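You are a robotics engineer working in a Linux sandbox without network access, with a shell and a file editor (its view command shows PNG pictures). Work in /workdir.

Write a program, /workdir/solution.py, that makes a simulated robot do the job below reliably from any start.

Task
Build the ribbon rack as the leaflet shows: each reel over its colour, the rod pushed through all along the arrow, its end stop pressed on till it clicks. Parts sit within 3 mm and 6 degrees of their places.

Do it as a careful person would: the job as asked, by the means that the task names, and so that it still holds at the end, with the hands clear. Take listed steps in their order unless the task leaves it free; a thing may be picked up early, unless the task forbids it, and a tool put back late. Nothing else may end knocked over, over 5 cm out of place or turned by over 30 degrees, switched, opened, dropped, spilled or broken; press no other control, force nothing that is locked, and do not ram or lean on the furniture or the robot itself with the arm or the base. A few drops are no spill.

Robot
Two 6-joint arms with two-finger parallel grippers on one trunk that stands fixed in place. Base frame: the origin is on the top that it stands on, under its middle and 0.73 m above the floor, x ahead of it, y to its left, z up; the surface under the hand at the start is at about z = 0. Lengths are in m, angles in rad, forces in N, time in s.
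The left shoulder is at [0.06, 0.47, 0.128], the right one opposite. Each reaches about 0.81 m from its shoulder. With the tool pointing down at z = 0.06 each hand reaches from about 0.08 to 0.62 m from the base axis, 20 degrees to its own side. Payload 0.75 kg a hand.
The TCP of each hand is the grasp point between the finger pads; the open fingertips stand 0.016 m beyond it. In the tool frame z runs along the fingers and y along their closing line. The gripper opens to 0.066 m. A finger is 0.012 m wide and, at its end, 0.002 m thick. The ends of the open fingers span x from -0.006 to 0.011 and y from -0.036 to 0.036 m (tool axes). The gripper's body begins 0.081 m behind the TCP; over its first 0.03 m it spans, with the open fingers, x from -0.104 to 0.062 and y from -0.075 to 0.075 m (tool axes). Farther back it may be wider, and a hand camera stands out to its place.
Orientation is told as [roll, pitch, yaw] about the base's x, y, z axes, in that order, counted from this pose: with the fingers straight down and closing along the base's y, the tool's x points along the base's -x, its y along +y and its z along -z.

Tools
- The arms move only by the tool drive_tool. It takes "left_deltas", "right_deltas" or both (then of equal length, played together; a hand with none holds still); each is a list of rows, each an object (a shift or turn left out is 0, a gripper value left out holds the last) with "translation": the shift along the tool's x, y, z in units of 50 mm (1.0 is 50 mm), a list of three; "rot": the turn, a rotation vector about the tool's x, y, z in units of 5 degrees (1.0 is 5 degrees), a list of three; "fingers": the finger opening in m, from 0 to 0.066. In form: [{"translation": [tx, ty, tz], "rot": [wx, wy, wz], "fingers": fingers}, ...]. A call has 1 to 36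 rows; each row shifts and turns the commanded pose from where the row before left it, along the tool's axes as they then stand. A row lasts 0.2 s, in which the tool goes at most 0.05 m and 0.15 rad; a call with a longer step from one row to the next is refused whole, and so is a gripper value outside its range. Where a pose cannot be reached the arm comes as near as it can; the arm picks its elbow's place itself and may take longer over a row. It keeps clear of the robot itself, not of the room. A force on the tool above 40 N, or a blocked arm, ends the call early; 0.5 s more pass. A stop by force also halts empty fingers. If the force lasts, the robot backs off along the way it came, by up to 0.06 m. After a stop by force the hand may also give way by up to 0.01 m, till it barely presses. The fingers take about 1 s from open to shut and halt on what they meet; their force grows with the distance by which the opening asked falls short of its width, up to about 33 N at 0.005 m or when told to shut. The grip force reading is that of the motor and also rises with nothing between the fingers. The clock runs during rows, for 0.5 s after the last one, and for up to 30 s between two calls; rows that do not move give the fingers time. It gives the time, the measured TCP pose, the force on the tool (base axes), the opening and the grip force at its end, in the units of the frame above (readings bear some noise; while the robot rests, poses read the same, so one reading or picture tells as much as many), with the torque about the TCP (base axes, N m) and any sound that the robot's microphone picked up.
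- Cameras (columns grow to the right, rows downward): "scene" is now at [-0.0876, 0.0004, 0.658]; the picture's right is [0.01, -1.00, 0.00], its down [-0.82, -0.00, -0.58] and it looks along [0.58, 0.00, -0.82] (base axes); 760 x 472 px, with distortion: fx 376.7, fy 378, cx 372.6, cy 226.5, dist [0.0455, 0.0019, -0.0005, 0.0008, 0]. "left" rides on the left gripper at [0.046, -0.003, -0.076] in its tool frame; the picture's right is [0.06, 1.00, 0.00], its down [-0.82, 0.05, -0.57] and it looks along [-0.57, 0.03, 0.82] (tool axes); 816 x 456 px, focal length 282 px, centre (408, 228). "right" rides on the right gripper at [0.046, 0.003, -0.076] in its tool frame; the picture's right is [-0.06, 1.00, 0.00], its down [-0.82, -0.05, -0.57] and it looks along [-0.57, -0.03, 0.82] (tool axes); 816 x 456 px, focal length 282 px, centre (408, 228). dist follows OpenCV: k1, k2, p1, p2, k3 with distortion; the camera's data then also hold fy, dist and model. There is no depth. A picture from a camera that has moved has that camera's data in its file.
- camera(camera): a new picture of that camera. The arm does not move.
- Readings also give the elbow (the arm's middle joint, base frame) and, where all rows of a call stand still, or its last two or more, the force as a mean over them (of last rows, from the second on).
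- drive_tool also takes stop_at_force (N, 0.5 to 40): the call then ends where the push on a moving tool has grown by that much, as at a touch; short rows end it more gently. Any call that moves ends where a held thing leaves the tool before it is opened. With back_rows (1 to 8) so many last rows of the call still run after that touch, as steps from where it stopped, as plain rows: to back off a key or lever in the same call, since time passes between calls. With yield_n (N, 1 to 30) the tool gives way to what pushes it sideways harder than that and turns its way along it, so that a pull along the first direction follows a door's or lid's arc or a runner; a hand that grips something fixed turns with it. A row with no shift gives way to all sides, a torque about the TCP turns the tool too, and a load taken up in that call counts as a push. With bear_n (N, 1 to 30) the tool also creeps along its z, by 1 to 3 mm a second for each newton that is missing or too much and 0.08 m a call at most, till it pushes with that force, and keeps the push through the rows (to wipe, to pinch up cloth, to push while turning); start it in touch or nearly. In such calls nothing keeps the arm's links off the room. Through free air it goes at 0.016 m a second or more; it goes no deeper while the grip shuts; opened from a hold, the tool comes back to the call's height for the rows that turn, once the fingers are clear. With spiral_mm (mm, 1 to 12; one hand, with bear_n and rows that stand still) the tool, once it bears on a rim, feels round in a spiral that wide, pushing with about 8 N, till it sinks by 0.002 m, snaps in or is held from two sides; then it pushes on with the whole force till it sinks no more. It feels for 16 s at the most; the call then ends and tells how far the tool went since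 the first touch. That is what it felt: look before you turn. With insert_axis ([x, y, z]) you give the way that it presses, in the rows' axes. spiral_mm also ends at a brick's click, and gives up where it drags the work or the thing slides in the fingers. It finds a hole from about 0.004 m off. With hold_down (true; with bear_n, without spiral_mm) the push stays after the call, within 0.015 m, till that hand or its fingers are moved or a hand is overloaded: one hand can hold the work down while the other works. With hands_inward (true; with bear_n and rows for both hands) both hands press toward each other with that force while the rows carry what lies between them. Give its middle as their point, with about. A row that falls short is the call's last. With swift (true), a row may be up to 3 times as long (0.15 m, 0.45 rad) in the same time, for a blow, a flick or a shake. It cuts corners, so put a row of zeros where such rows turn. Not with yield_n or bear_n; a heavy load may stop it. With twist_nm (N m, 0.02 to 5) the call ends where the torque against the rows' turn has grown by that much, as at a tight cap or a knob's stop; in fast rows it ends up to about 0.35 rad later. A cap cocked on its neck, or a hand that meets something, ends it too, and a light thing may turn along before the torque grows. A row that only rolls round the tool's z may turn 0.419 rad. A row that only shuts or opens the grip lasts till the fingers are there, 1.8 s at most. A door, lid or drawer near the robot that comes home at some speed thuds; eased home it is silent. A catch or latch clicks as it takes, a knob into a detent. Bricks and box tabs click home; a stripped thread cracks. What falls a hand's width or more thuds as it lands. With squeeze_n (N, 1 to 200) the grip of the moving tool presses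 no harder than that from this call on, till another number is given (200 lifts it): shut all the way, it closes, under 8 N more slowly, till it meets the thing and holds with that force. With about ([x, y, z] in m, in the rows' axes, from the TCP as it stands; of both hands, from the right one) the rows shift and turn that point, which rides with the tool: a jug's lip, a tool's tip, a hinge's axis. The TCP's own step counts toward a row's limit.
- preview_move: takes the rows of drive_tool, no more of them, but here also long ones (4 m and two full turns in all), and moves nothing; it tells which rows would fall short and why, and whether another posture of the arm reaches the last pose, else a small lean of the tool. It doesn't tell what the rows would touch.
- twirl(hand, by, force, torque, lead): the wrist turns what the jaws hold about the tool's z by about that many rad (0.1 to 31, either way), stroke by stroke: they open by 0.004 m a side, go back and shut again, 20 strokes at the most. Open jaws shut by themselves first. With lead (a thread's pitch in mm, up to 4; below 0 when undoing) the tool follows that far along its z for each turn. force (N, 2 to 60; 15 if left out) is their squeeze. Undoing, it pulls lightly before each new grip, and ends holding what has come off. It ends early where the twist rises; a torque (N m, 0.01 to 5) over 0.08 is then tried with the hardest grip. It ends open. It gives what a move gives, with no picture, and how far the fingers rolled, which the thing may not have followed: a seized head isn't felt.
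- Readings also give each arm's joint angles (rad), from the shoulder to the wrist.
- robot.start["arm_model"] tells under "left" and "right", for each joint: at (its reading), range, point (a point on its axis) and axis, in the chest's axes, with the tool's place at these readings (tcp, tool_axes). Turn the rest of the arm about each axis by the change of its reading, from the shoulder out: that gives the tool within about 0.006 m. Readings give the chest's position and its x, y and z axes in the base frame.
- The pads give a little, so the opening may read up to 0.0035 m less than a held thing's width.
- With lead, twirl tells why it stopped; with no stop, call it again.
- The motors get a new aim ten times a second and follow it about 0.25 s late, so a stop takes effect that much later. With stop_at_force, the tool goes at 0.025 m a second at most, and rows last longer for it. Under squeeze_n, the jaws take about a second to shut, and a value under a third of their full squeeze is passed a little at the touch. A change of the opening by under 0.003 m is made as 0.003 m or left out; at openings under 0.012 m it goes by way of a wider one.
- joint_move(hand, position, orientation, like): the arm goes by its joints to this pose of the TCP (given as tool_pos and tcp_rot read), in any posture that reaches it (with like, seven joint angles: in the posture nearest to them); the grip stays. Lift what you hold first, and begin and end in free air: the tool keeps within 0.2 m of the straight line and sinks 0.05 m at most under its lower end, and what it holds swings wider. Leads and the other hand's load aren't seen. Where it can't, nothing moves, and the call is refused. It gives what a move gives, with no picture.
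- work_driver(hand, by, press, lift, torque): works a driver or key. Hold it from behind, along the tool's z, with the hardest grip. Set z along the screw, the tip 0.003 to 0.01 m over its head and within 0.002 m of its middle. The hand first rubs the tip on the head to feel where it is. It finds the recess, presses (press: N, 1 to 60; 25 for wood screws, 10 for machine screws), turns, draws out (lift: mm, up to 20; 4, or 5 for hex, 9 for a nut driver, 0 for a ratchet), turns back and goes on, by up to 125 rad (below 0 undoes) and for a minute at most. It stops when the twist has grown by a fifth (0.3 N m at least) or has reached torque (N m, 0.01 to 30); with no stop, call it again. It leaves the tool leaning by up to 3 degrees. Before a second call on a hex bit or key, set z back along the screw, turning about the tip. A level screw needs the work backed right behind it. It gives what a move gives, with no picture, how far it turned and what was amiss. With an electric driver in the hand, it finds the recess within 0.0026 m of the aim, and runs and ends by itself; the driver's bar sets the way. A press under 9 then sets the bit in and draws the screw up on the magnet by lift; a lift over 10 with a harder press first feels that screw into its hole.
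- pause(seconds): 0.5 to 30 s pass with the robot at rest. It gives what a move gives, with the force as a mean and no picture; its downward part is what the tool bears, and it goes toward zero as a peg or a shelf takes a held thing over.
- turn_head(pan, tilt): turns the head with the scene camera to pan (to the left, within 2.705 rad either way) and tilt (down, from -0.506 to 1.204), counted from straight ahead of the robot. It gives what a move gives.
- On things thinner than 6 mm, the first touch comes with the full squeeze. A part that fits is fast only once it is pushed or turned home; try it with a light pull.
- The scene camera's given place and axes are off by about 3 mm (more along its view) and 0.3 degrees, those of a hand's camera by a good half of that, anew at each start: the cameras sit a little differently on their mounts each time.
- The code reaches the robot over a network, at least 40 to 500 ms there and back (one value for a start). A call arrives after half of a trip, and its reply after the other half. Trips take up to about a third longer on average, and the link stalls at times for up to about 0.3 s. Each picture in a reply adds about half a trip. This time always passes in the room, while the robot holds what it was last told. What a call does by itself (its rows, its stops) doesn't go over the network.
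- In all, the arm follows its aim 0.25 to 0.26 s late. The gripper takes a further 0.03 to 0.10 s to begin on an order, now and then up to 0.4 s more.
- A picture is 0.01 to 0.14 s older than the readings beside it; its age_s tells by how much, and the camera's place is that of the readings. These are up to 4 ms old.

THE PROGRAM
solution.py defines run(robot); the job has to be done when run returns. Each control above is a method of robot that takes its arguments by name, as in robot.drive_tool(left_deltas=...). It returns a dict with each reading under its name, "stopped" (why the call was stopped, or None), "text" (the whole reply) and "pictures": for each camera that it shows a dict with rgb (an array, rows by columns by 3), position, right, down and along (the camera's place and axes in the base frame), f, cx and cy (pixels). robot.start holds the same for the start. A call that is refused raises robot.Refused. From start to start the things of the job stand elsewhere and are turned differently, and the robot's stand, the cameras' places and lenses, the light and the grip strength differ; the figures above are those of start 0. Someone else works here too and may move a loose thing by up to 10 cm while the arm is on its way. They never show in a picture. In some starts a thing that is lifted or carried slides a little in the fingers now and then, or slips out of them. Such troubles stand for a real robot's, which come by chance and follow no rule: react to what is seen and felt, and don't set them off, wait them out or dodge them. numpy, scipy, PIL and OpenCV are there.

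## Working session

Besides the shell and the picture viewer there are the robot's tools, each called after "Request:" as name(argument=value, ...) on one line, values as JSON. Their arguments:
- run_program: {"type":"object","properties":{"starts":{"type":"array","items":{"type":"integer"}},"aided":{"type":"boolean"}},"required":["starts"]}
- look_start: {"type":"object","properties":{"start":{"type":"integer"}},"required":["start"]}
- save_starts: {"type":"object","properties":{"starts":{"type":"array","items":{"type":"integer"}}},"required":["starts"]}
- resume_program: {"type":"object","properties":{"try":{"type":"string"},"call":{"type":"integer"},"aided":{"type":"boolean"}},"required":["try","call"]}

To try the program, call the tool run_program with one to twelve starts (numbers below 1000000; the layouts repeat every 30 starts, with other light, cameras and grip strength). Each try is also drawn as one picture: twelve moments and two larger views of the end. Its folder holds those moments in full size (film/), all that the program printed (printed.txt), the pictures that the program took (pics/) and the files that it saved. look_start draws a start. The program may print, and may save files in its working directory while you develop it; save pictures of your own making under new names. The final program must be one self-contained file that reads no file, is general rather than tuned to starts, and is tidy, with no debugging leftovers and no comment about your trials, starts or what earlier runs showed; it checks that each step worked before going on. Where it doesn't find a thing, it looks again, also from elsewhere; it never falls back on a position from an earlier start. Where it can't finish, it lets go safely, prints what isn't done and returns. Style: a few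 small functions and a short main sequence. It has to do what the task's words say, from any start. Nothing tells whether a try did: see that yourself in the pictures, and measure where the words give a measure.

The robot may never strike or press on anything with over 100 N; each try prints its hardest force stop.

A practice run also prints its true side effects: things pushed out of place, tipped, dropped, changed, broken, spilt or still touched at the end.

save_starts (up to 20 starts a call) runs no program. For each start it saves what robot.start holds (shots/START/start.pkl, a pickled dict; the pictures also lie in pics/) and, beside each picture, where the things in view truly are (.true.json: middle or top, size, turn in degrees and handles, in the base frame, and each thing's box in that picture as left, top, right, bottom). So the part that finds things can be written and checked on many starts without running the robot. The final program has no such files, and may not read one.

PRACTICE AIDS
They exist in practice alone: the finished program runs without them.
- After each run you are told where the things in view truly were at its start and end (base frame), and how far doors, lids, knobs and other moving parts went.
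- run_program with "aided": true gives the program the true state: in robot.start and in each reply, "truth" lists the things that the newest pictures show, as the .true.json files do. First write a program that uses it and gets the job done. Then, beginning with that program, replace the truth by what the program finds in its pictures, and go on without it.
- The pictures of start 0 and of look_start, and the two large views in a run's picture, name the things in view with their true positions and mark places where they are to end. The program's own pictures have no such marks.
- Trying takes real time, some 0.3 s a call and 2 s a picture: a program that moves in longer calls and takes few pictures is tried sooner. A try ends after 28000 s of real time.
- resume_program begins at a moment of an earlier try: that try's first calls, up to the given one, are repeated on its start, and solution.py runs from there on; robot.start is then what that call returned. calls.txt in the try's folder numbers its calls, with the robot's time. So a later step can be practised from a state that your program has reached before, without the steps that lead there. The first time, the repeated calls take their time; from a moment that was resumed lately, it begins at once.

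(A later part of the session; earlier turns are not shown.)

```bash
cd /workdir && ls && wc -l src/* && cat src/00_head.py src/10_shapes.py src/20_models.py
```

```text
__pycache__
build.py
bundle.py
dev.py
dry.py
ed.py
full.py
mont.py
pics
runs
shots
solution.py
src
src_ctx5
src_old
src_v3
start0
t1.py
t10.py
t11.py
t12.py
t13.py
t14.py
t15.py
t16.py
t17.py
t18.py
t2.py
t20.py
t21.py
t22.py
t23.py
t24.py
t25.py
t26.py
t27.py
t28.py
t3.py
t30.py
t31.py
t32.py
t4.py
t5.py
t6.py
t7.py
t8.py
t9.py
v
xlib.py
zoom.py
   63 src/00_head.py
   86 src/10_shapes.py
   71 src/20_models.py
  213 src/30_vision.py
   98 src/35_find.py
   62 src/36_kit.py
  135 src/40_arm.py
  168 src/50_hand.py
  167 src/60_handling.py
   67 src/70_steps.py
  241 src/75_rod.py
   55 src/78_bar.py
  110 src/90_main.py
 1536 total
"""Builds the ribbon rack: dividers, reels, rod, end stop, guide bar and scale.

Every thing has a small model of convex solids whose outline is fitted to the pictures.
The hands are steered by what their own cameras see of the held part and of its place.
Lengths are in metres, angles in degrees, and poses are 4 x 4 matrices.
"""
from collections import namedtuple

import cv2
import numpy as np
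from scipy.optimize import linear_sum_assignment
from scipy.spatial import ConvexHull, Delaunay
from scipy.spatial.transform import Rotation

MM = 0.001


# ---------------------------------------------------------------- poses

def shift(x=0.0, y=0.0, z=0.0):
    pose = np.eye(4)
    pose[:3, 3] = x, y, z
    return pose


def turn(x=0.0, y=0.0, z=0.0):
    pose = np.eye(4)
    pose[:3, :3] = cv2.Rodrigues(np.radians([x, y, z]))[0]
    return pose


def from_twist(twist):
    return shift(*twist[:3]) @ turn(*twist[3:])


def to_twist(pose):
    return np.r_[pose[:3, 3], Rotation.from_matrix(pose[:3, :3]).as_rotvec(degrees=True)]


def in_metres(twist):
    """A twist given in mm and degrees."""
    return np.multiply(twist, (MM, MM, MM, 1, 1, 1))


def step(x=0.0, y=0.0, z=0.0):
    """A shift given in mm."""
    return shift(x * MM, y * MM, z * MM)


def between(a, b):
    """Shift and turn from pose a to pose b, in the axes of a."""
    return to_twist(inv(a) @ b)


def apply(pose, points):
    return np.asarray(points) @ pose[:3, :3].T + pose[:3, 3]


def heading(pose):
    return np.degrees(np.arctan2(pose[1, 0], pose[0, 0]))


inv, norm = np.linalg.inv, np.linalg.norm


# ---------------------------------------------------------------- shapes

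class Shape:
    """Convex solids, each given in mm as (first end polygon, second end polygon, colour)."""

    def __init__(self, solids):
        normals, offsets, ends, faces, owners, starts = [], [], [], [], [], []
        for index, (a, b, _) in enumerate(solids):
            a, b = np.array(a) * MM, np.array(b) * MM
            a2, b2, first, count = np.roll(a, -1, 0), np.roll(b, -1, 0), len(normals), len(a)
            normal = np.vstack([np.cross(b2 - a, b - a2), np.cross(a, a2).sum(0), np.cross(b, b2).sum(0)])
            normal /= norm(normal, axis=1, keepdims=True)
            on_face = np.vstack([a, a[0], b[0]])
            normal *= np.sign(((on_face - (a + b).mean(0) / 2) * normal).sum(1))[:, None]
            starts.append(first)
            normals += list(normal)
            offsets += list((normal * on_face).sum(1))
            for i in range(count):
                ends += [(a[i], b[i]), (a[i], a2[i]), (b[i], b2[i])]
                faces += [(first + i, first + other) for other in ((i - 1) % count, count, count + 1)]
                owners += [index] * 3
        self.normals, self.offsets, self.starts = np.float32(normals), np.float32(offsets), starts
        self.ends, self.faces, self.owners = np.array(ends), np.array(faces), np.array(owners)
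        self.colours = np.array([solid[2] for solid in solids], float)
        self.corners = self.ends[:, 0]
        self.radius = norm(self.ends, axis=2).max()

    def silhouette(self, eye):
        facing = self.normals @ eye > self.offsets
        rim = facing[self.faces[:, 0]] != facing[self.faces[:, 1]]
        return self.ends[rim], self.owners[rim]

    def cast(self, eye, rays):
        """Depth of the first solid on each ray, its index and the index of its face."""
        depth, (solid, face) = np.full(len(rays), np.inf), np.zeros((2, len(rays)), int)
        near = norm(np.cross(rays, eye), axis=1) < self.radius * norm(rays, axis=1)
        slope = np.float32(rays[near]) @ self.normals.T + np.float32(1e-12)
        cut = np.float32(self.offsets - self.normals @ eye) / slope
        enter = np.maximum.reduceat(np.where(slope < 0, cut, -np.inf), self.starts, axis=1)
        leave = np.minimum.reduceat(np.where(slope > 0, cut, np.inf), self.starts, axis=1)
        enter[(enter >= leave) | (enter < 0)] = np.inf
        depth[near], solid[near] = enter.min(1), enter.argmin(1)
        face[near] = abs(cut - depth[near, None]).argmin(1)
        return depth, solid, face


def prism(axis, low, high, polygon, colour, upper=None):
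    ends = (polygon, low), (polygon if upper is None else upper, high)
    return (*(np.insert(np.array(p, float), axis, at, axis=1) for p, at in ends), colour)


def box(x, y, z, colour):
    return prism(2, *z, [(x[0], y[0]), (x[1], y[0]), (x[1], y[1]), (x[0], y[1])], colour)


def disc(axis, low, high, radius, colour, at=(0, 0), upper=None, sides=20):
    angles = np.arange(sides) * 2 * np.pi / sides
    ring = np.c_[np.cos(angles), np.sin(angles)] * (1 + 3.3 / sides ** 2)
    return prism(axis, low, high, ring * radius + at, colour, ring * (upper or radius) + at)


def spots(half, radius, colour, at=(0, 0), sides=20):
    """Round marks on the two faces of a part that is twice so thick along x."""
    return [disc(0, *around(side * half, 0.02), radius, colour, at, sides=sides) for side in (-1, 1)]


def around(middle, half):
    return middle - half, middle + half


class Body:
    """A shape at a pose, and the body that it rests on: itself where that is the table, none where it is in a hand.

    The pose of a loose body is known only roughly, so it is no landmark. A missing one has to be searched for.
    """
    loose = missing = False

    def __init__(self, name, shape, pose, on=None):
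        self.name, self.shape, self.pose, self.on = name, shape, pose, on or self

    def distance(self, points):
        """About how far the nearest of these points is from the body."""
        beyond = apply(inv(self.pose), points) @ self.shape.normals.T - self.shape.offsets
        return np.maximum.reduceat(beyond, self.shape.starts, axis=1).min()


# ---------------------------------------------------------------- the things, in mm and RGB

TABLE, WALNUT, HOLLOW, BEECH = (123, 142, 121), (122, 86, 70), (36, 24, 18), (205, 165, 120)
WHITE, BRASS, STEEL, GREY, BLACK = (205, 198, 192), (205, 160, 60), (205, 207, 212), (130, 130, 138), (48, 48, 50)
RIBBONS = {'purple reel': (140, 85, 160), 'blue reel': (70, 100, 170), 'green reel': (75, 140, 88),
           'yellow reel': (230, 185, 60), 'red reel': (190, 58, 62)}
UNKNOWN = (np.nan,) * 3

DECK, ROW, PITCH, GROOVE, PEGS = 22, 18, 40, -48, ((-115, -28), (115, -28))
AXLE = DECK + 34.7
SLOTS = [PITCH * (i - 2.5) for i in range(6)]
CRADLES = {colour: PITCH * (2 - i) for i, colour in enumerate(RIBBONS)}


def base_shape():
    """x runs along the base to the arrow's end, y from the scale's groove to the reels."""
    face = DECK - 1, DECK + 0.02
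    solids = [box((-139.5, 139.5), (-57.8, 57.8), (DECK - 16, DECK), WALNUT), box((-102.2, 102.2), around(GROOVE, 1.85), face, HOLLOW),
              box((125.6, 138), around(ROW, 4.9), face, WHITE),
              prism(2, *face, [(125.6, ROW - 12), (125.6, ROW + 12), (110.2, ROW)], WHITE)]
    solids += [box(around(x, 6.2), around(ROW, 23.3), face, HOLLOW) for x in SLOTS]
    solids += [box(around(x, 11.9), around(ROW + side, 2.9), (DECK, DECK + 5.7), RIBBONS[colour])
               for colour, x in CRADLES.items() for side in (-19, 19)]
    for at in PEGS:
        solids += [disc(2, DECK, DECK + 4, 6.4, BRASS, at, sides=12), disc(2, DECK, DECK + 17, 2.75, BRASS, at, sides=8),
                   disc(2, DECK + 17, DECK + 20.3, 2.75, BRASS, at, upper=1.5, sides=8)]
    return Shape(solids)


def divider_shape():
    corner = [(9 + 14 * np.cos(a), 47 + 14 * np.sin(a)) for a in np.linspace(0, np.pi / 2, 5)]
    return Shape([prism(0, -6, 6, [(-23, 0), (23, 0)] + corner + [(-y, z) for y, z in corner[::-1]], BEECH),
                  *spots(6, 5.7, (90, 68, 52), (0, 47), sides=12)])


def reel_shape(colour):
    return Shape([disc(0, -12, -10.4, 29, WHITE, sides=32), disc(0, 10.4, 12, 29, WHITE, sides=32),
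                  disc(0, -11, 11, 26.8, colour, sides=32), *spots(12, 22, colour), *spots(12.02, 13, WHITE)])


def finger_shape(side, tip, root, back, colour):
    """A tapering finger; tip and root are given as (least x, greatest x, thickness, z)."""
    ends = [[(x0, -back * side), (x1, -back * side), (x1, y * side), (x0, y * side)] for x0, x1, y, _ in (tip, root)]
    return prism(2, tip[3], root[3], ends[0], colour, ends[1])


BASE, DIVIDER = base_shape(), divider_shape()
REELS, ANY_REEL = {name: reel_shape(colour) for name, colour in RIBBONS.items()}, reel_shape(UNKNOWN)
ROD = Shape([disc(0, -125.5, -103.5, 10.8, BLACK), disc(0, -103.5, 118, 4.9, STEEL, sides=16),
             disc(0, 118, 125.5, 4.9, STEEL, upper=1.8, sides=16)])
STOP = Shape([disc(0, -11, 9, 10.8, BLACK), disc(0, 9, 11, 10.8, BLACK, upper=8.5), disc(0, -11.02, -10.9, 5.2, (5, 5, 5))])
BAR = Shape([box((-125, 125), (-7, 7), (0, 10), BEECH)] + [disc(2, 9.9, 10.02, 3.5, HOLLOW, (x, 0), sides=12) for x, _ in PEGS])
SCALE = Shape([box((-101.6, 101.6), (-1.45, 1.45), (0, 30), (210, 175, 80))])
DIVIDER_TRAY = Shape([box((-130, 130), (-32.2, 32.2), (0, 12.5), GREY)])
REEL_TRAY = Shape([box((-135, 135), (-30, 30), (0, 4.5), GREY)])
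ROD_TRAY = Shape([box((-125, 126), (-66, 18), (0, 4.5), (150, 148, 155))]
                 + [box(around(x, 5), around(y, 2.5), (4.5, 29.5), GREY) for x in (-75, 75) for y in (-8.5, 8.5)])
SCALE_TRAY = Shape([box((-60, 60), (-16, 16), (0, 12), GREY)])
LEAFLET = Shape([prism(0, -210, 210, [(0, 0), (4, 0), (141, 269), (137, 269)], (225, 215, 200))])
FINGERTIPS = {side: Shape([finger_shape(side, (-1.85, 8, 1.85, 15.7), (-7.9, 17, 11, -20.3), 0, BLACK)]) for side in (-1, 1)}
FINGER_ROOTS = {side: Shape([finger_shape(side, (-10, 19, 13, -18), (-14, 27, 19, -45), 1, UNKNOWN),
                             box((-14, 32), (-side, 24 * side), (-64, -45), UNKNOWN)]) for side in (-1, 1)}
FINGER_MASKS = {side: Shape([finger_shape(side, (-3, 9.2, 2.8, 17), (-9.5, 18.5, 12.5, -20), 0.6, UNKNOWN)]) for side in (-1, 1)}
FINGER_POINTS = np.array([(np.interp(-z, (-15.7, 20, 45), xs), y * np.interp(-z, (-15.7, 20, 45), (1.85, 11, 19)), z)
                          for z in np.arange(15.7, -60, -5) for xs in ((-1.85, -8, -14), (3, 4, 6), (8, 17, 27)) for y in (0, 1)])


def finger_bodies(tool, opening, kinds=(FINGER_MASKS, FINGER_ROOTS)):
    return [Body('finger', shapes[side], tool @ shift(y=side * opening / 2)) for shapes in kinds for side in (-1, 1)]
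```

```bash
cd /workdir && cat src/30_vision.py src/35_find.py src/36_kit.py
```

```text
# ---------------------------------------------------------------- fitting outlines to pictures

SHADE = 0.45


def tone(rgb):
    """Log brightness and log chroma: their steps do not depend on exposure or colour cast."""
    r, g, b = np.moveaxis(np.log(rgb + 10.0), -1, 0)
    return np.stack([(r + g + b) * 0.15, r - g, (r + g) * 0.4 - b * 0.8], -1)


class View:
    """A picture without lens distortion, and the pose of its camera."""

    def __init__(self, picture):
        rgb, self.f = picture['rgb'], picture['f']
        self.centre = np.array([picture['cx'], picture['cy']]) - 0.5
        if 'dist' in picture:
            lens, plain = (np.array([[self.f, 0, self.centre[0]], [0, fy, self.centre[1]], [0, 0, 1]])
                           for fy in (picture['fy'], self.f))
            rgb = cv2.undistort(rgb, lens, np.array(picture['dist']), None, plain)
        self.rgb = cv2.GaussianBlur(np.float32(rgb), (0, 0), 0.7)
        self.size = np.array(rgb.shape[1::-1])
        self.pose = shift(*picture['position'])
        axes = np.c_[picture['right'], picture['down'], picture['along']]
        self.pose[:3, :3] = Rotation.from_matrix(axes).as_matrix()
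        self.slopes = None

    def project(self, points):
        local = apply(inv(self.pose), points)
        return self.centre + self.f * local[..., :2] / np.maximum(local[..., 2:], 0.005), local[..., 2]

    def rays(self, pixels):
        return np.c_[(pixels - self.centre) / self.f, np.ones(len(pixels))] @ self.pose[:3, :3].T

    def on_level(self, pixels, height):
        rays, eye = self.rays(pixels), self.pose[:3, 3]
        return eye + rays * ((height - eye[2]) / np.minimum(rays[:, 2:], -1e-3))

    def sample(self, pixels):
        return cv2.remap(self.rgb, np.float32(pixels), None, cv2.INTER_LINEAR, borderMode=cv2.BORDER_REPLICATE)

    def cast(self, bodies, pixels):
        """Depth, body index, solid index, colour and how much darker it may look, as the models give them at these pixels."""
        rays, count = self.rays(pixels), len(pixels)
        depth, body, solid = np.full(count, np.inf), np.full(count, -1), np.zeros(count, int)
        colour, shade = np.tile(np.array(TABLE, float), (count, 1)), np.zeros(count)
        for index, b in enumerate(bodies):
            d, s, face = b.shape.cast(apply(inv(b.pose), self.pose[:3, 3]), rays @ b.pose[:3, :3])
            hit = d < depth
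            depth[hit], body[hit], solid[hit], colour[hit] = d[hit], index, s[hit], b.shape.colours[s[hit]]
            shade[hit] = SHADE * (1 - np.maximum(b.shape.normals[face[hit]] @ b.pose[2, :3], 0))
        return depth, body, solid, colour, shade


class Outline:
    """Points on the visible outlines of some bodies, with the step in tone that each should show."""

    def __init__(self, view, bodies, others, spacing):
        ends, owners = [], []
        for index, b in enumerate(bodies):
            e, s = b.shape.silhouette(apply(inv(b.pose), view.pose[:3, 3]))
            ends.append(apply(b.pose, e))
            owners.append(np.c_[np.full(len(s), index), s])
        ends, owners = np.vstack(ends), np.vstack(owners)
        pixels, depth = view.project(ends)
        depth = np.maximum(depth, 0.02)
        run = pixels[:, 1] - pixels[:, 0]
        length = np.minimum(norm(run, axis=1), 2000) + 1e-6
        total = np.cumsum(length)
        along = np.arange(spacing / 2, total[-1], spacing)
        edge = np.searchsorted(total, along)
        part = 1 - (total[edge] - along) / length[edge]
        part = part * depth[edge, 0] / (part * depth[edge, 0] + (1 - part) * depth[edge, 1])
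        points = ends[edge, 0] + part[:, None] * (ends[edge, 1] - ends[edge, 0])
        pixels, depth = view.project(points)
        keep = (depth > 0.02) & (pixels > 3).all(1) & (pixels < view.size - 4).all(1)
        points, pixels, depth, edge = points[keep], pixels[keep], depth[keep], edge[keep]
        run = view.project(points + 1e-3 * (ends[edge, 1] - ends[edge, 0]))[0] - pixels
        normals = np.c_[run[:, 1], -run[:, 0]] / (norm(run, axis=1, keepdims=True) + 1e-12)
        sides = [view.cast(bodies + others, pixels + side * normals) for side in (-1.0, 1.0)]
        own = [(body == owners[edge, 0]) & (solid == owners[edge, 1]) for _, body, solid, *_ in sides]
        behind = np.where(own[0], sides[1][0], sides[0][0]) > depth - 2 * MM
        steps = tone(sides[1][3]) - tone(sides[0][3])
        keep = (own[0] != own[1]) & behind & (norm(steps, axis=1) > 0.1)
        self.points, self.normals, self.steps = points[keep], normals[keep], steps[keep]
        self.leeway = np.c_[-sides[1][4], sides[0][4]][keep]

    def likeness(self, seen):
        """Size of each step seen (points along the last axis but one), of the step wanted, and how alike they are."""
        wanted = np.broadcast_to(np.float32(self.steps), seen.shape).copy()
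        wanted[..., 0] = np.clip(seen[..., 0], *(self.steps[:, :1] + self.leeway).T)
        size, least = (np.sqrt(np.einsum('...i,...i', a, a)) + 1e-6 for a in (seen, wanted))
        return size, np.maximum(least, 0.2), np.maximum(np.einsum('...i,...i', seen, wanted) / size / least, 0)

    def responses(self, view, reach):
        """How well each place along each point's normal looks like its edge."""
        offsets = np.arange(-reach - 2, reach + 3)
        across = view.project(self.points)[0][:, None] + offsets[:, None] * self.normals[:, None]
        tangents = (self.normals[:, ::-1] * (1.3, -1.3))[:, None]
        rgb = sum(view.sample(across + k * tangents) for k in (-1, 0, 1)) / 3
        tones = tone(rgb)
        size, wanted, likeness = self.likeness((tones[:, 4:] - tones[:, :-4]).swapaxes(0, 1))
        strength = (np.minimum(size / np.minimum(0.5 * wanted, 0.3), 1) * likeness ** 1.5).T
        slope = norm(rgb[:, 3:-1] - rgb[:, 1:-3], axis=2)
        before, here, after = slope[:, :-2], slope[:, 1:-1], slope[:, 2:]
        peak = (here >= before) & (here > after)
        fraction = 0.5 * (before - after) / np.minimum(before - 2 * here + after, -1e-6)
        return offsets[3:-3] + np.clip(fraction, -0.5, 0.5), strength[:, 1:-1] * peak

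    def matches(self, view, within=1.3):
        """For each point, from 0 to 1, how clearly its edge lies where the model has it."""
        if not len(self.points):
            return np.zeros(0)
        offsets, strength = self.responses(view, 4)
        return (strength * (abs(offsets) < within)).max(1)


def pixel_rates(view, points, pivot):
    """Motion of the points' pixels for each unit of a twist about the pivot."""
    rates = []
    for axis, unit in enumerate([1e-5] * 3 + [0.01] * 3):
        motion = pivot @ from_twist(np.eye(6)[axis] * unit) @ inv(pivot)
        rates.append((view.project(apply(motion, points))[0] - view.project(points)[0]) / unit)
    return np.stack(rates, -1)


def move_bodies(bodies, pivot, twist):
    motion = pivot @ from_twist(twist) @ inv(pivot)
    for b in bodies:
        b.pose = motion @ b.pose
    return motion


def refine(view, bodies, others, pivot, slack, reaches, twist=None, spacing=4):
    """Moves the bodies as one onto their edges in the picture; returns the twist about the pivot."""
    twist = np.zeros(6) if twist is None else twist
    prior = 1 / np.square(slack)
    for reach in reaches:
        outline = Outline(view, bodies, others, spacing)
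        if len(outline.points) < 8:
            break
        offsets, strength = outline.responses(view, int(2 * reach) + 2)
        rates = np.einsum('ni,nij->nj', outline.normals, pixel_rates(view, outline.points, pivot @ from_twist(twist)))
        step, rows = np.zeros(6), np.arange(len(rates))
        for width in np.geomspace(reach, max(reach / 3, 0.6), 5):
            miss = offsets - (rates @ step)[:, None]
            weight = strength ** 2 / (1 + (miss / width) ** 2) ** 2
            best = weight.argmax(1)
            weighted = rates.T * weight[rows, best] / (0.5 + width ** 2)
            step = np.linalg.solve(weighted @ rates + np.diag(prior), weighted @ offsets[rows, best] - prior * twist)
        move_bodies(bodies, pivot @ from_twist(twist), step)
        twist = to_twist(from_twist(twist) @ from_twist(step))
    return twist


def coarse_scores(view, outline, pivot, twists):
    """How well the outline lies on the picture's edges after each of many twists."""
    if view.slopes is None:
        tones = np.float32(tone(cv2.GaussianBlur(view.rgb, (0, 0), 1.6)))
        view.slopes = [cv2.Sobel(tones, cv2.CV_32F, dx, 1 - dx, scale=0.55) for dx in (1, 0)]
    local = apply(inv(pivot), outline.points)
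    turned = np.einsum('kij,nj->kni', Rotation.from_rotvec(twists[:, 3:], degrees=True).as_matrix(), local)
    pixels = np.float32(view.project(apply(pivot, turned + twists[:, None, :3]))[0])
    slope = sum(cv2.remap(s, pixels, None, cv2.INTER_LINEAR) * np.float32(n)[:, None]
                for s, n in zip(view.slopes, outline.normals.T))
    size, wanted, likeness = outline.likeness(slope)
    return (np.minimum(size * likeness / np.minimum(0.5 * wanted, 0.3), 1) * likeness ** 2).mean(1)


def agreement(view, bodies, others):
    """Share of the bodies' outline that the picture bears out, and the number of points that it rests on."""
    matches = Outline(view, bodies, others, 3).matches(view)
    return (matches.mean() if len(matches) > 7 else 0.0), len(matches)


def fit(view, bodies, others, pivot, slack, wide=True):
    """Fits the bodies within about twice the slack (three shifts, three turns about the pivot)."""
    slack, poses, seeds = np.array(slack, float), [b.pose for b in bodies], [np.zeros(6)]
    if wide:
        seeds += likely_twists(view, bodies, others, pivot, slack)
    results = []
    for seed in seeds:
        move_bodies(bodies, pivot, seed)
        twist = refine(view, bodies, others, pivot, slack, (5, 3, 1.5), seed)
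        share, count = agreement(view, bodies, others)
        results.append((share * (1 - 0.01 * np.sum(np.square(twist / slack))), share, count, twist))
        for b, pose in zip(bodies, poses):
            b.pose = pose
    _, share, count, twist = max(results, key=lambda result: result[0])
    move_bodies(bodies, pivot, twist)
    return share, count, twist


def likely_twists(view, bodies, others, pivot, slack, wanted=3):
    """Starting points for a fit, from a random search that narrows round its best finds."""
    outline, random = Outline(view, bodies, others, 4), np.random.default_rng(0)
    if len(outline.points) < 8:
        return []
    pick = random.permutation(len(outline.points))[:160]
    vars(outline).update({name: values[pick] for name, values in vars(outline).items()})
    twists = random.normal(size=(3000, 6)) * slack
    for spread in (0.3, 0.15, 0.08, 0):
        scores = coarse_scores(view, outline, pivot, twists) - 0.002 * np.square(twists / slack).sum(1)
        best = twists[np.argsort(-scores)[:40]]
        twists = np.vstack([best, np.repeat(best, 25, 0) + random.normal(size=(1000, 6)) * slack * spread])
    rates, found = pixel_rates(view, outline.points, pivot), []
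    for twist in best:
        if all(norm(rates @ (twist - other), axis=1).mean() > 5 for other in found):
            found.append(twist)
    return found[:wanted]


# ---------------------------------------------------------------- searching the table

FOUND = 0.66
TONE_SPREAD = np.float32([0.6, 0.13, 0.16])
TABLE_TOP = np.mgrid[0.04:0.72:0.006, -0.66:0.66:0.006, 0:1].reshape(3, -1).T
TABLE_TONE = tone(np.array(TABLE))


def unlike(tones, wanted):
    """From 0 to 1, how much tones differ from the wanted ones; strong colours may differ more."""
    square = np.square((tones - np.float32(wanted)) / TONE_SPREAD).sum(-1) / (1 + norm(wanted[..., 1:], axis=-1)) ** 2
    return square / (1 + square)


class Overview(View):
    """A picture of the whole table, its colour cast taken out by the table's own colour."""

    def __init__(self, picture):
        super().__init__(picture)
        self.tones = np.float32(tone(self.rgb))
        self.tones += TABLE_TONE - np.median(self.tones_at(TABLE_TOP[norm(TABLE_TOP - (0.28, 0, 0), axis=1) < 0.25]), axis=0)
        bare = TABLE_TOP[unlike(self.tones_at(TABLE_TOP), TABLE_TONE) < 0.1, :2]
        self.table = TABLE_TOP[Delaunay(bare[ConvexHull(bare).vertices]).find_simplex(TABLE_TOP[:, :2]) >= 0]

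    def tones_at(self, points):
        pixels = np.clip(self.project(points)[0] + 0.5, 0, self.size - 1).astype(int)
        return self.tones[pixels[..., 1], pixels[..., 0]]

    def probes(self, bodies, others, count):
        """Points on some bodies and close round them, and the tones that they may show; an unknown colour is any ribbon's."""
        corners = self.project(np.vstack([apply(b.pose, b.shape.corners) for b in bodies]))[0]
        (left, top), (right, bottom) = np.clip([corners.min(0) - 5, corners.max(0) + 5], 0, self.size).astype(int)
        grid = np.mgrid[left:right + 1, top:bottom + 1]
        pixels, size = grid.reshape(2, -1).T, grid.shape[1:]
        depth, body, _, colour, shade = self.cast(bodies + others, pixels)
        close = cv2.dilate(np.uint8((body >= 0) & (body < len(bodies))).reshape(size), np.ones((7, 7)))
        pick = np.random.default_rng(0).permutation(np.flatnonzero(close))[:count]
        paints = RIBBONS.values() if np.isnan(colour).any() else [TABLE]
        drawn = [np.float32(np.where(np.isnan(colour), paint, colour) * (1 - 0.8 * shade[:, None])) for paint in paints]
        wanted = [tone(cv2.GaussianBlur(d.reshape(*size, 3), (0, 0), 1.1).reshape(-1, 3)[pick]) for d in drawn]
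        points = self.pose[:3, 3] + self.rays(pixels) * np.nan_to_num(depth, posinf=0)[:, None]
        return np.where(body[:, None] < 0, self.on_level(pixels, 0), points)[pick], np.array(wanted)

    def misfit(self, points, wanted):
        tones = self.tones_at(points)
        return np.min([unlike(tones, w[:points.shape[-2]]) for w in wanted], axis=0).mean(-1)

    def resemblance(self, bodies, others):
        """From 0 to 1, how well the picture bears out the colours and the edges of these bodies."""
        return 0.75 * (1 - self.misfit(*self.probes(bodies, others, 2000))) + 0.25 * agreement(self, bodies, others)[0]

    def candidates(self, bodies, places):
        """The likeliest poses for the first body, with the rest fixed to it; yaws count from the line of sight."""
        home, ahead, found = bodies[0].pose, shift(0.32, self.pose[1, 3]), []
        bearings = np.arctan2(places[:, 1] - self.pose[1, 3], places[:, 0] - self.pose[0, 3])
        frames = np.tile(np.eye(4), (len(places), 1, 1))
        frames[:, :3, :3], frames[:, :3, 3] = Rotation.from_rotvec(np.outer(bearings, (0, 0, 1))).as_matrix(), places
        for yaw in np.arange(0, 360, min(0.7 / bodies[0].shape.radius, 15)):
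            level = turn(z=yaw) @ shift(*-home[:2, 3]) @ home
            points, wanted = self.probes([Body(b.name, b.shape, ahead @ level @ inv(home) @ b.pose) for b in bodies], [], 600)
            best = frames
            for count, kept in ((25, 400), (120, 40), (600, 3)):
                misfit = self.misfit((points[:count] - ahead[:3, 3]) @ best[:, :3, :3].swapaxes(1, 2) + best[:, None, :3, 3], wanted)
                best = best[np.argsort(misfit)[:kept]]
            found += zip(np.sort(misfit), best @ level)
        poses = []
        for _, pose in sorted(found, key=lambda entry: entry[0]):
            if len(poses) < 4 and all(norm(between(pose, other) / in_metres([15] * 6)) > 1 for other in poses):
                poses.append(pose)
        return poses

    def polish(self, bodies, others):
        """Slides and turns the bodies a little, first onto their colours and then onto their edges."""
        points, wanted = self.probes(bodies, others, 1200)
        pivot, best, random = shift(*bodies[0].pose[:3, 3]), np.zeros(6), np.random.default_rng(0)
        for spread in (8, 5, 3, 1.5):
            twists = [best, *(best + in_metres(random.normal(0, spread, (100, 6)) * (1, 1, 0, 0, 0, 0.3)))]
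            best = twists[self.misfit(np.array([apply(pivot @ from_twist(t) @ inv(pivot), points) for t in twists]), wanted).argmin()]
        move_bodies(bodies, pivot, best)
        fit(self, bodies, others, pivot, in_metres((2, 2, 0.01, 0.01, 0.01, 1.5)), wide=False)

    def find(self, bodies, others, near=1.0):
        """Slides and turns the bodies as one to where the picture shows them best. Returns the resemblance there."""
        first, results = bodies[0], []
        places = self.table[norm(self.table[:, :2] - first.pose[:2, 3], axis=1) < near]
        height = apply(first.pose, first.shape.corners)[:, 2].mean()
        places = places[unlike(self.tones_at(places + (0, 0, height)), TABLE_TONE) > 0.2]
        places = places[self.cast(others, self.project(places + (0, 0, height))[0])[1] < 0]
        for pose in self.candidates(bodies, places):
            move_bodies(bodies, np.eye(4), to_twist(pose @ inv(first.pose)))
            self.polish(bodies, others)
            results.append((self.resemblance(bodies, others), first.pose))
        note('   find', first.name, len(places), *[float(r[0]) for r in results])  # dev
        score, pose = max(results, key=lambda result: result[0], default=(0, first.pose))
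        move_bodies(bodies, np.eye(4), to_twist(pose @ inv(first.pose)))
        return score


class Kit(list):
    """All the things, each group laid out as it is packed, till a picture tells where it stands."""

    def __init__(self):
        def thing(name, shape, on=None, at=(0, 0, 0)):
            self.append(Body(name, shape, step(*at), on))
            return self[-1]
        super().__init__()
        self.base, self.bar = thing('base', BASE), thing('guide bar', BAR)
        tray = thing('divider tray', DIVIDER_TRAY)
        self.dividers = [thing('divider', DIVIDER, tray, (44 * (i - 2.5), 0, 6)) for i in range(6)]
        tray = thing('rod tray', ROD_TRAY)
        self.rod, self.stop = thing('rod', ROD, tray, (0, 0, 25)), thing('end stop', STOP, tray, (0, -51, 16))
        self.scale = thing('scale', SCALE, thing('scale holder', SCALE_TRAY), (0, 0, 4))
        tray = thing('reel tray', REEL_TRAY)
        self.reels = [thing('reel', ANY_REEL, tray, (55 * (i - 2), 0, 34)) for i in range(5)]
        self.leaflet = thing('leaflet', LEAFLET, at=(2000, 0, 0))
        self.parts, self.sides = [*self.dividers, *self.reels, self.rod, self.stop, self.bar, self.scale], (-1.0, 1.0)

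    def split(self, support):
        """A support with what rests on it, and all else."""
        return [b for b in self if b.on is support], [b for b in self if b.on is not support]

    def free_space(self, points):
        """How far these points keep from the leaflet and from the table's sides, where there may be walls."""
        return min(self.leaflet.distance(points), points[:, 1].min() - self.sides[0], self.sides[1] - points[:, 1].max())

    def locate(self, view, support, near=1.0):
        group, others = self.split(support)
        if support.missing:
            return self.search(view, support)
        if support is self.leaflet:
            self.sides = view.table[:, 1].min(), view.table[:, 1].max()
            support.pose = shift(self.base.pose[0, 3] + 0.13, self.base.pose[1, 3]) @ turn(z=-90)
            return fit(view, group, others, support.pose, in_metres((90, 35, 0.01, 0.01, 0.01, 8)))[0] > 0.2
        if support is self.reels[0].on and self.reels[0].name == 'reel':
            view.find(group, others)
            self.tell_colours(view)
            near = 0.03
        return view.find(group, others, near) > FOUND

    def search(self, view, part):
        """Looks all over the table for a missing part, whichever side it lies on. Tells whether it has a place now."""
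        others = [b for b in self if b is not part]
        best = max(FOUND, view.resemblance([part], others) + 0.1 if part.on else 0)
        for lying in (np.eye(4), turn(x=90), turn(y=90)):
            heights = apply(lying, part.shape.corners)[:, 2]
            guess = Body(part.name, part.shape, shift(z=-heights.min()) @ lying)
            score = view.find([guess], others) if np.ptp(heights) < 0.065 else 0
            if score > best:
                best, part.pose, part.on, part.loose = score, guess.pose, part, False
        part.missing = part.on is None
        return not part.missing

    def tell_colours(self, view):
        costs = [[-view.resemblance([Body(name, shape, reel.pose)], [b for b in self if b is not reel])
                  for name, shape in REELS.items()] for reel in self.reels]
        note(np.round(costs, 2))  # dev
        for reel, index in zip(self.reels, linear_sum_assignment(costs)[1]):
            reel.name, reel.shape = list(REELS.items())[index]
```

```bash
cd /workdir && cat src/40_arm.py src/50_hand.py
```

```text
# ---------------------------------------------------------------- the arms

DOWN = turn(y=180)
JOINT_LIMITS = np.array([(-170, 170), (-88, 78), (-99, 163), (-170, 170), (12, 123), (-171, 171)])
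PLAY = np.array([(0.35, 0.5, 0.9, 0.35, 0.45, 0.4), (0, 2.5, 0.3, 0, 0, 0)])  # degrees, and more for each metre of reach
SAG = np.array([(0, -0.4, 0.5, 0, 0, 0), (0, 2.9, -0.3, 0, 0, 0)])
RUN_UP = np.array([0.3, 0.8, 0.5, 0.5, 0.5, 0.5])
STIFFNESS = np.array([1.25, 5, 5.2, 1.05, 1.4, 0.5])  # N m for each degree


class Trouble(Exception):
    """A step did not work out."""


class Arm:
    """One arm as its motors read it: kinematics, the pose last commanded (aim) and the lag of its joints."""

    def __init__(self, robot, side):
        self.robot, self.side, self.sign = robot, side, 1 if side == 'left' else -1
        model = robot.start['arm_model'][side]
        points = np.array([model['point'][i] for i in (1, 3, 5)] + [model['tcp']])
        self.shoulder = points[0] + robot.start['chest position']
        self.links = norm(np.diff(points, axis=0), axis=1)
        self.take(robot.start)
        self.aim, self.goal, self.sag = self.reading, self.reading, np.zeros(6)

    def take(self, reply):
        self.reply, self.opening = reply, reply[self.side + '_gripper_width']
        self.force = np.array(reply[self.side + '_contact_force'])
        self.reading = shift(*reply[self.side + '_tool_pos'])
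        self.reading[:3, :3] = Rotation.from_euler('xyz', reply[self.side + '_tcp_rot']).as_matrix() @ DOWN[:3, :3]

    @property
    def joints(self):
        return self.inverse(self.reading)

    def forward(self, q):
        upper, fore, hand = self.links
        return (shift(*self.shoulder) @ turn(z=q[0]) @ turn(y=q[1]) @ shift(z=upper) @ turn(y=q[2]) @ shift(z=fore)
                @ turn(z=q[3]) @ turn(y=q[4]) @ turn(z=q[5]) @ shift(z=hand))

    def inverse(self, pose):
        upper, fore, hand = self.links
        x, y, z = wrist = pose[:3, 3] - hand * pose[:3, 2] - self.shoulder
        elbow = np.arccos(np.clip((wrist @ wrist - upper ** 2 - fore ** 2) / (2 * upper * fore), -1, 1))
        lean = np.arctan2(np.hypot(x, y), z) - np.arctan2(fore * np.sin(elbow), upper + fore * np.cos(elbow))
        q = np.degrees([np.arctan2(y, x), lean, elbow])
        rest = (turn(z=q[0]) @ turn(y=q[1] + q[2])).T @ pose
        angles = np.arctan2(rest[1, 2], rest[0, 2]), np.arccos(min(rest[2, 2], 1)), np.arctan2(rest[2, 1], -rest[2, 0])
        return np.concatenate([q, np.degrees(angles)])

    def room(self, pose):
        """Degrees left to the nearest end of a joint, or steps of 2 mm to the full stretch; below zero is out of reach."""
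        q, wrist = self.inverse(pose), pose[:3, 3] - self.links[2] * pose[:3, 2] - self.shoulder
        stretch = (0.993 * self.links[:2].sum() - norm(wrist)) / (2 * MM)
        return min((q - JOINT_LIMITS[:, 0]).min(), (JOINT_LIMITS[:, 1] - q).min(), stretch)

    def clearance(self, points):
        """Steps of 2 mm between these points and the foot of the arm or the trunk."""
        to_foot = norm(points[:, :2] - self.shoulder[:2], axis=1) - 0.15 + 0.32 * points[:, 2]
        return min(to_foot.min(), norm(points[:, :2], axis=1).min() - 0.08) / (2 * MM)

    def reaches(self, pose):
        """Asks the robot whether it can come down to this pose, and go a little nearer to its shoulder."""
        inward = (self.shoulder - pose[:3, 3]) * (1, 1, 0)
        line = self.line(self.aim, step(z=100) @ pose, 1)
        aims = [line[len(line) // 2], line[-1], shift(*4 * MM * inward / norm(inward)) @ pose]
        return 'fall short' not in self.robot.preview_move(**{self.side + '_deltas': self.rows(aims)})['text']

    def strain(self, force):
        """How far each joint has to be aimed ahead for the tool to push with this force."""
        q = self.joints
        shifts = np.array([(self.forward(q + nudge) - self.forward(q))[:3, 3] for nudge in 0.01 * np.eye(6)])
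        return shifts @ force / np.radians(0.01) / STIFFNESS

    def rows(self, aims):
        steps = [between(a, b) for a, b in zip([self.aim] + aims, aims)]
        return [{'translation': (s[:3] / 0.05).tolist(), 'rot': (s[3:] / 5).tolist()} for s in steps]

    def play_out(self, aims, **options):
        """Commands these poses, one a row."""
        for first in range(0, len(aims), 36):
            part = aims[first:first + 36]
            self.take(self.robot.drive_tool(**{self.side + '_deltas': self.rows(part)}, **options))
            self.aim = part[-1]
            if self.reply['stopped'] or 'out of reach' in self.reply['text']:
                self.aim = self.goal = self.reading
                note(self.reply['text'][:300])  # dev
                raise Trouble(f"the {self.side} arm was stopped: {self.reply['stopped'] or 'out of reach'}")

    def line(self, start, goal, pace):
        """Poses on a straight line; the tool turns the way round that the joints allow."""
        first, last = self.inverse(start), self.inverse(goal)
        swing = max(norm(between(start, goal)[3:]), abs(last[5] - first[5]) + abs(last[0] - first[0]))
        count = int(max(norm(goal[:3, 3] - start[:3, 3]) / pace, swing / 5.5)) + 1
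        poses = []
        for part in np.arange(1, count + 1) / count:
            pose = self.forward(first + part * (last - first))
            pose[:3, 3] = start[:3, 3] + part * (goal[:3, 3] - start[:3, 3])
            poses.append(pose)
        return poses

    def joint_path(self, poses, pace):
        line = poses[:1]
        for goal in poses[1:]:
            if self.room(goal) < -2:
                raise Trouble(f'the {self.side} arm cannot reach {goal[:3, 3].round(3)}')
            line += self.line(line[-1], goal, pace)
        return np.array([self.inverse(pose) for pose in line])

    def follow(self, path, **options):
        """Leads the joints along a path, each aimed ahead by its sag and by the play that friction gives it."""
        lag, aims = path[0] - self.inverse(self.aim), []
        for before, q in zip(path, path[1:]):
            most = np.minimum(8 * abs(q - before), 1)
            reach = 1, norm(self.forward(q)[:2, 3] - self.shoulder[:2])
            lag += np.clip(self.sag + reach @ (SAG - np.sign(q - before) * PLAY / 2) - lag, -most, most)
            aims.append(self.forward(q - lag))
        self.goal = self.forward(path[-1])
        self.play_out(aims, **options)

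    def run_up(self, goal, onward, gain):
        """Backs off, comes to the goal with each joint moving the way that leads onward, and learns from the miss."""
        q, now = self.inverse(goal), self.joints
        back = q - np.where(self.inverse(onward) > q, RUN_UP, -RUN_UP)
        steps = int(abs(back - now).max() / 0.8) + 2
        self.follow(np.vstack([np.linspace(now, back, steps + 1), np.linspace(back, q, 7)]))
        self.sag += gain * np.clip(self.joints - q, -0.6, 0.6)

    def grip(self, opening, **options):
        """Sets the fingers' opening in mm."""
        if opening == 0 or abs(opening * MM - self.opening) > 2 * MM:
            self.take(self.robot.drive_tool(**{self.side + '_deltas': [{'fingers': min(opening, 66) * MM}]}, **options))


# ---------------------------------------------------------------- the hands, steered by their cameras

FIRST_LOOK, NEXT_LOOK = (8, 8, 7, 3, 3, 3), (1.5, 1.5, 1.5, 0.7, 0.7, 0.7)
CLEAR, ENOUGH_ROOM = 0.105, 16
HAND_CORNERS = np.array([(x, y, -60) for x in (-20, 20) for y in (-52, 52)] + [(-63, 0, -160)]) * MM
HAND_BULK = np.array([(x, y * side, z) for side in (-1, 1) for x, y, z in (
    (-22, 75, -81), (22, 75, -81), (62, 20, -81), (-104, 20, -81), (-104, 20, -130), (-30, 30, -200), (30, 30, -200))]) * MM


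class Lost(Trouble):
    """A thing is not where it was thought to be."""


class Hand(Arm):
    """An arm that knows from its pictures how far its tool truly lies from where it is read."""

    def __init__(self, robot, side, world):
        self.world, self.mate, self.load, self.hold, self.way = world, None, None, None, None
        self.offset, self.skew = np.zeros(3), np.eye(3)
        super().__init__(robot, side)
        self.mount = inv(self.reading) @ View(robot.start['pictures'][side]).pose
        self.eye, self.home = self.mount, shift(0.3, 0.4 * self.sign, 0.26) @ DOWN

    @property
    def pose(self):
        pose = shift(*self.reading[:3, 3] + self.offset)
        pose[:3, :3] = self.skew @ self.reading[:3, :3]
        return pose

    @pose.setter
    def pose(self, pose):
        self.offset, self.skew = pose[:3, 3] - self.reading[:3, 3], pose[:3, :3] @ self.reading[:3, :3].T

    def take(self, reply):
        super().take(reply)
        if self.load:
            self.load.pose = self.pose @ self.hold

    def as_read(self, pose):
        read = shift(*pose[:3, 3] - self.offset)
        read[:3, :3] = self.skew.T @ pose[:3, :3]
        return read

    def carrying(self, pose):
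        """Where the tool has to be for its load to have this pose."""
        return pose @ inv(self.hold)

    def holds(self):
        if self.load:
            self.grip(0)
        return bool(self.load) and self.opening / MM > max(self.way.width - 4, 0.8)

    def raised(self, pose):
        """This tool pose, lifted till fingers and load pass over all things."""
        lowest = pose[2, 3] - 20 * MM
        if self.load:
            lowest = min(lowest, apply(pose @ self.hold, self.load.shape.corners)[:, 2].min())
        return shift(z=max(CLEAR - lowest, 0)) @ pose

    def move(self, *goals, pace=0.025):
        self.follow(self.joint_path([self.reading] + [self.as_read(goal) for goal in goals], pace))

    def margin(self, pose):
        """The least room that a pose leaves the joints, the hand and its load, as far as it matters."""
        read, points = self.as_read(pose), apply(pose, HAND_BULK)
        rooms = [ENOUGH_ROOM, self.room(read), self.clearance(apply(read, HAND_CORNERS))]
        if self.load:
            load = apply(pose, np.linspace(0, apply(self.hold, self.load.shape.corners[::5]), 8).reshape(-1, 3))
            rooms, points = rooms + [self.clearance(load)], np.vstack([points, load])
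        return min(*rooms, self.world.free_space(points) / (2 * MM))

    def fly(self, goal):
        """Goes over all things to the goal. Where the straight way is tight, it turns at a roomier place."""
        first, last = self.raised(self.pose), self.raised(goal)
        height, enough, flights = max(first[2, 3], last[2, 3]), min(self.margin(first), self.margin(last), 12) - 2, []
        spots = [first[:3, 3], last[:3, 3]] + [(x, y * self.sign, height) for y in (0.25, 0.12, 0.38) for x in (0.3, 0.38, 0.22)]
        for stops in [[]] + [[shift(*spot - end[:3, 3]) @ end for end in (first, last)] for spot in spots]:
            stops = [first, *stops, last]
            flight = [self.raised(pose) for a, b in zip(stops, stops[1:]) for pose in self.line(a, b, 0.029)]
            flights.append((min(map(self.margin, flight)), flight))
            if flights[-1][0] > enough:
                break
        if len(flights) > 1: note('  FLY', self.side, enough, *[float(f[0]) for f in flights])  # dev
        self.move(first, *max(flights, key=lambda entry: entry[0])[1], goal, pace=0.03)
        self.sag *= 0.5

    def feel(self, *goals, pace=0.002, **options):
        """Goes on from the last goal where it may touch something."""
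        self.follow(self.joint_path([self.goal] + [self.as_read(goal) for goal in goals], pace), **options)

    def sink(self, goal, pace=0.002):
        """Goes down to a goal, and aims up to 6 mm lower where the hand stays above it. Returns that allowance."""
        extra = 0
        for _ in range(3):
            self.feel(shift(z=-extra) @ goal, pace=pace)
            short = self.pose[2, 3] - goal[2, 3]
            if short < 1.2 * MM or extra > 5 * MM:
                break
            extra = min(extra + short, 6 * MM)
        return shift(z=-extra)

    def settle(self, goal, onward, within, about=np.eye(4), tries=8):
        """Comes to the goal again and again till a frame on the tool misses by less than given (mm, degrees)."""
        for attempt in range(tries):
            self.run_up(self.as_read(goal), self.as_read(onward), 0.7 / (1 + attempt / 4))
            miss = between(goal @ about, self.pose @ about)
            note('   settle', attempt, miss)  # dev
            if (abs(miss) < in_metres(within) * (1 + attempt / 8)).all():
                return

    def park(self):
        self.fly(shift(*self.home[:3, 3] - self.pose[:3, 3]) @ self.pose if self.load else self.home)

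    def picture(self):
        view = View(self.robot.camera(camera=self.side)['pictures'][self.side])
        self.reading = view.pose @ inv(self.mount)
        return self.place_view(view)

    def place_view(self, view):
        view.pose = self.pose @ self.eye
        if self.load:
            self.load.pose = self.pose @ self.hold
        return view

    def clutter(self, bodies):
        """What may hide these bodies or lie behind them."""
        middle = self.pose[:3, 3]
        near = [b for b in self.world if b not in bodies and norm(b.pose[:3, 3] - middle) < 0.25 + b.shape.radius]
        return near + finger_bodies(self.pose, self.opening) + finger_bodies(self.mate.pose, self.mate.opening)

    def calibrate(self):
        """Finds from the open fingertips how the camera sits on the hand."""
        view = self.picture()
        tips, roots = (finger_bodies(self.pose, self.opening, [kind]) for kind in (FINGERTIPS, FINGER_ROOTS))
        share, _, twist = fit(view, tips, roots, view.pose, in_metres((2, 2, 2, 0.2, 0.2, 0.2)))
        note('calibrate', share, twist)  # dev
        if share > 0.4:
            self.eye = self.eye @ inv(from_twist(twist))

    def sight(self, support, slack=NEXT_LOOK):
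        """Takes a picture and corrects the tool's pose by a support and the things on it."""
        view, bodies = self.picture(), [b for b in self.world if b.on is support and not b.loose]
        for slack in dict.fromkeys((slack, FIRST_LOOK)):
            copies = [Body(b.name, b.shape, b.pose) for b in bodies]
            share, count, twist = fit(view, copies, self.clutter(bodies), self.pose, in_metres(slack), wide=slack[0] > 2)
            note('  sight', self.side, support.name, share, count, twist)  # dev
            if share > 0.3 and count > 40:
                self.pose = self.pose @ inv(from_twist(twist))
                return self.place_view(view)
        shot(self, view, 'lost')  # dev
        raise Lost(f'the {support.name} is not where it was')

    def measure(self, view, body, slack, least=0.3):
        """Corrects the pose of a body and of what rests on it. The slack counts in its axes; a load turns about the fingers."""
        before = body.pose
        pivot = before @ shift(*inv(self.hold)[:3, 3]) if body is self.load else before
        share, count, twist = fit(view, [body], self.clutter([body]), pivot, in_metres(slack), wide=max(slack) > 2)
        note('  measure', self.side, body.name, share, count, twist)  # dev
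        if share < least:
            body.pose = before
        for b in self.world:
            if b.on is body and b is not body:
                b.pose = body.pose @ inv(before) @ b.pose
        if body is self.load:
            self.hold = inv(self.pose) @ body.pose
        return share >= least
```

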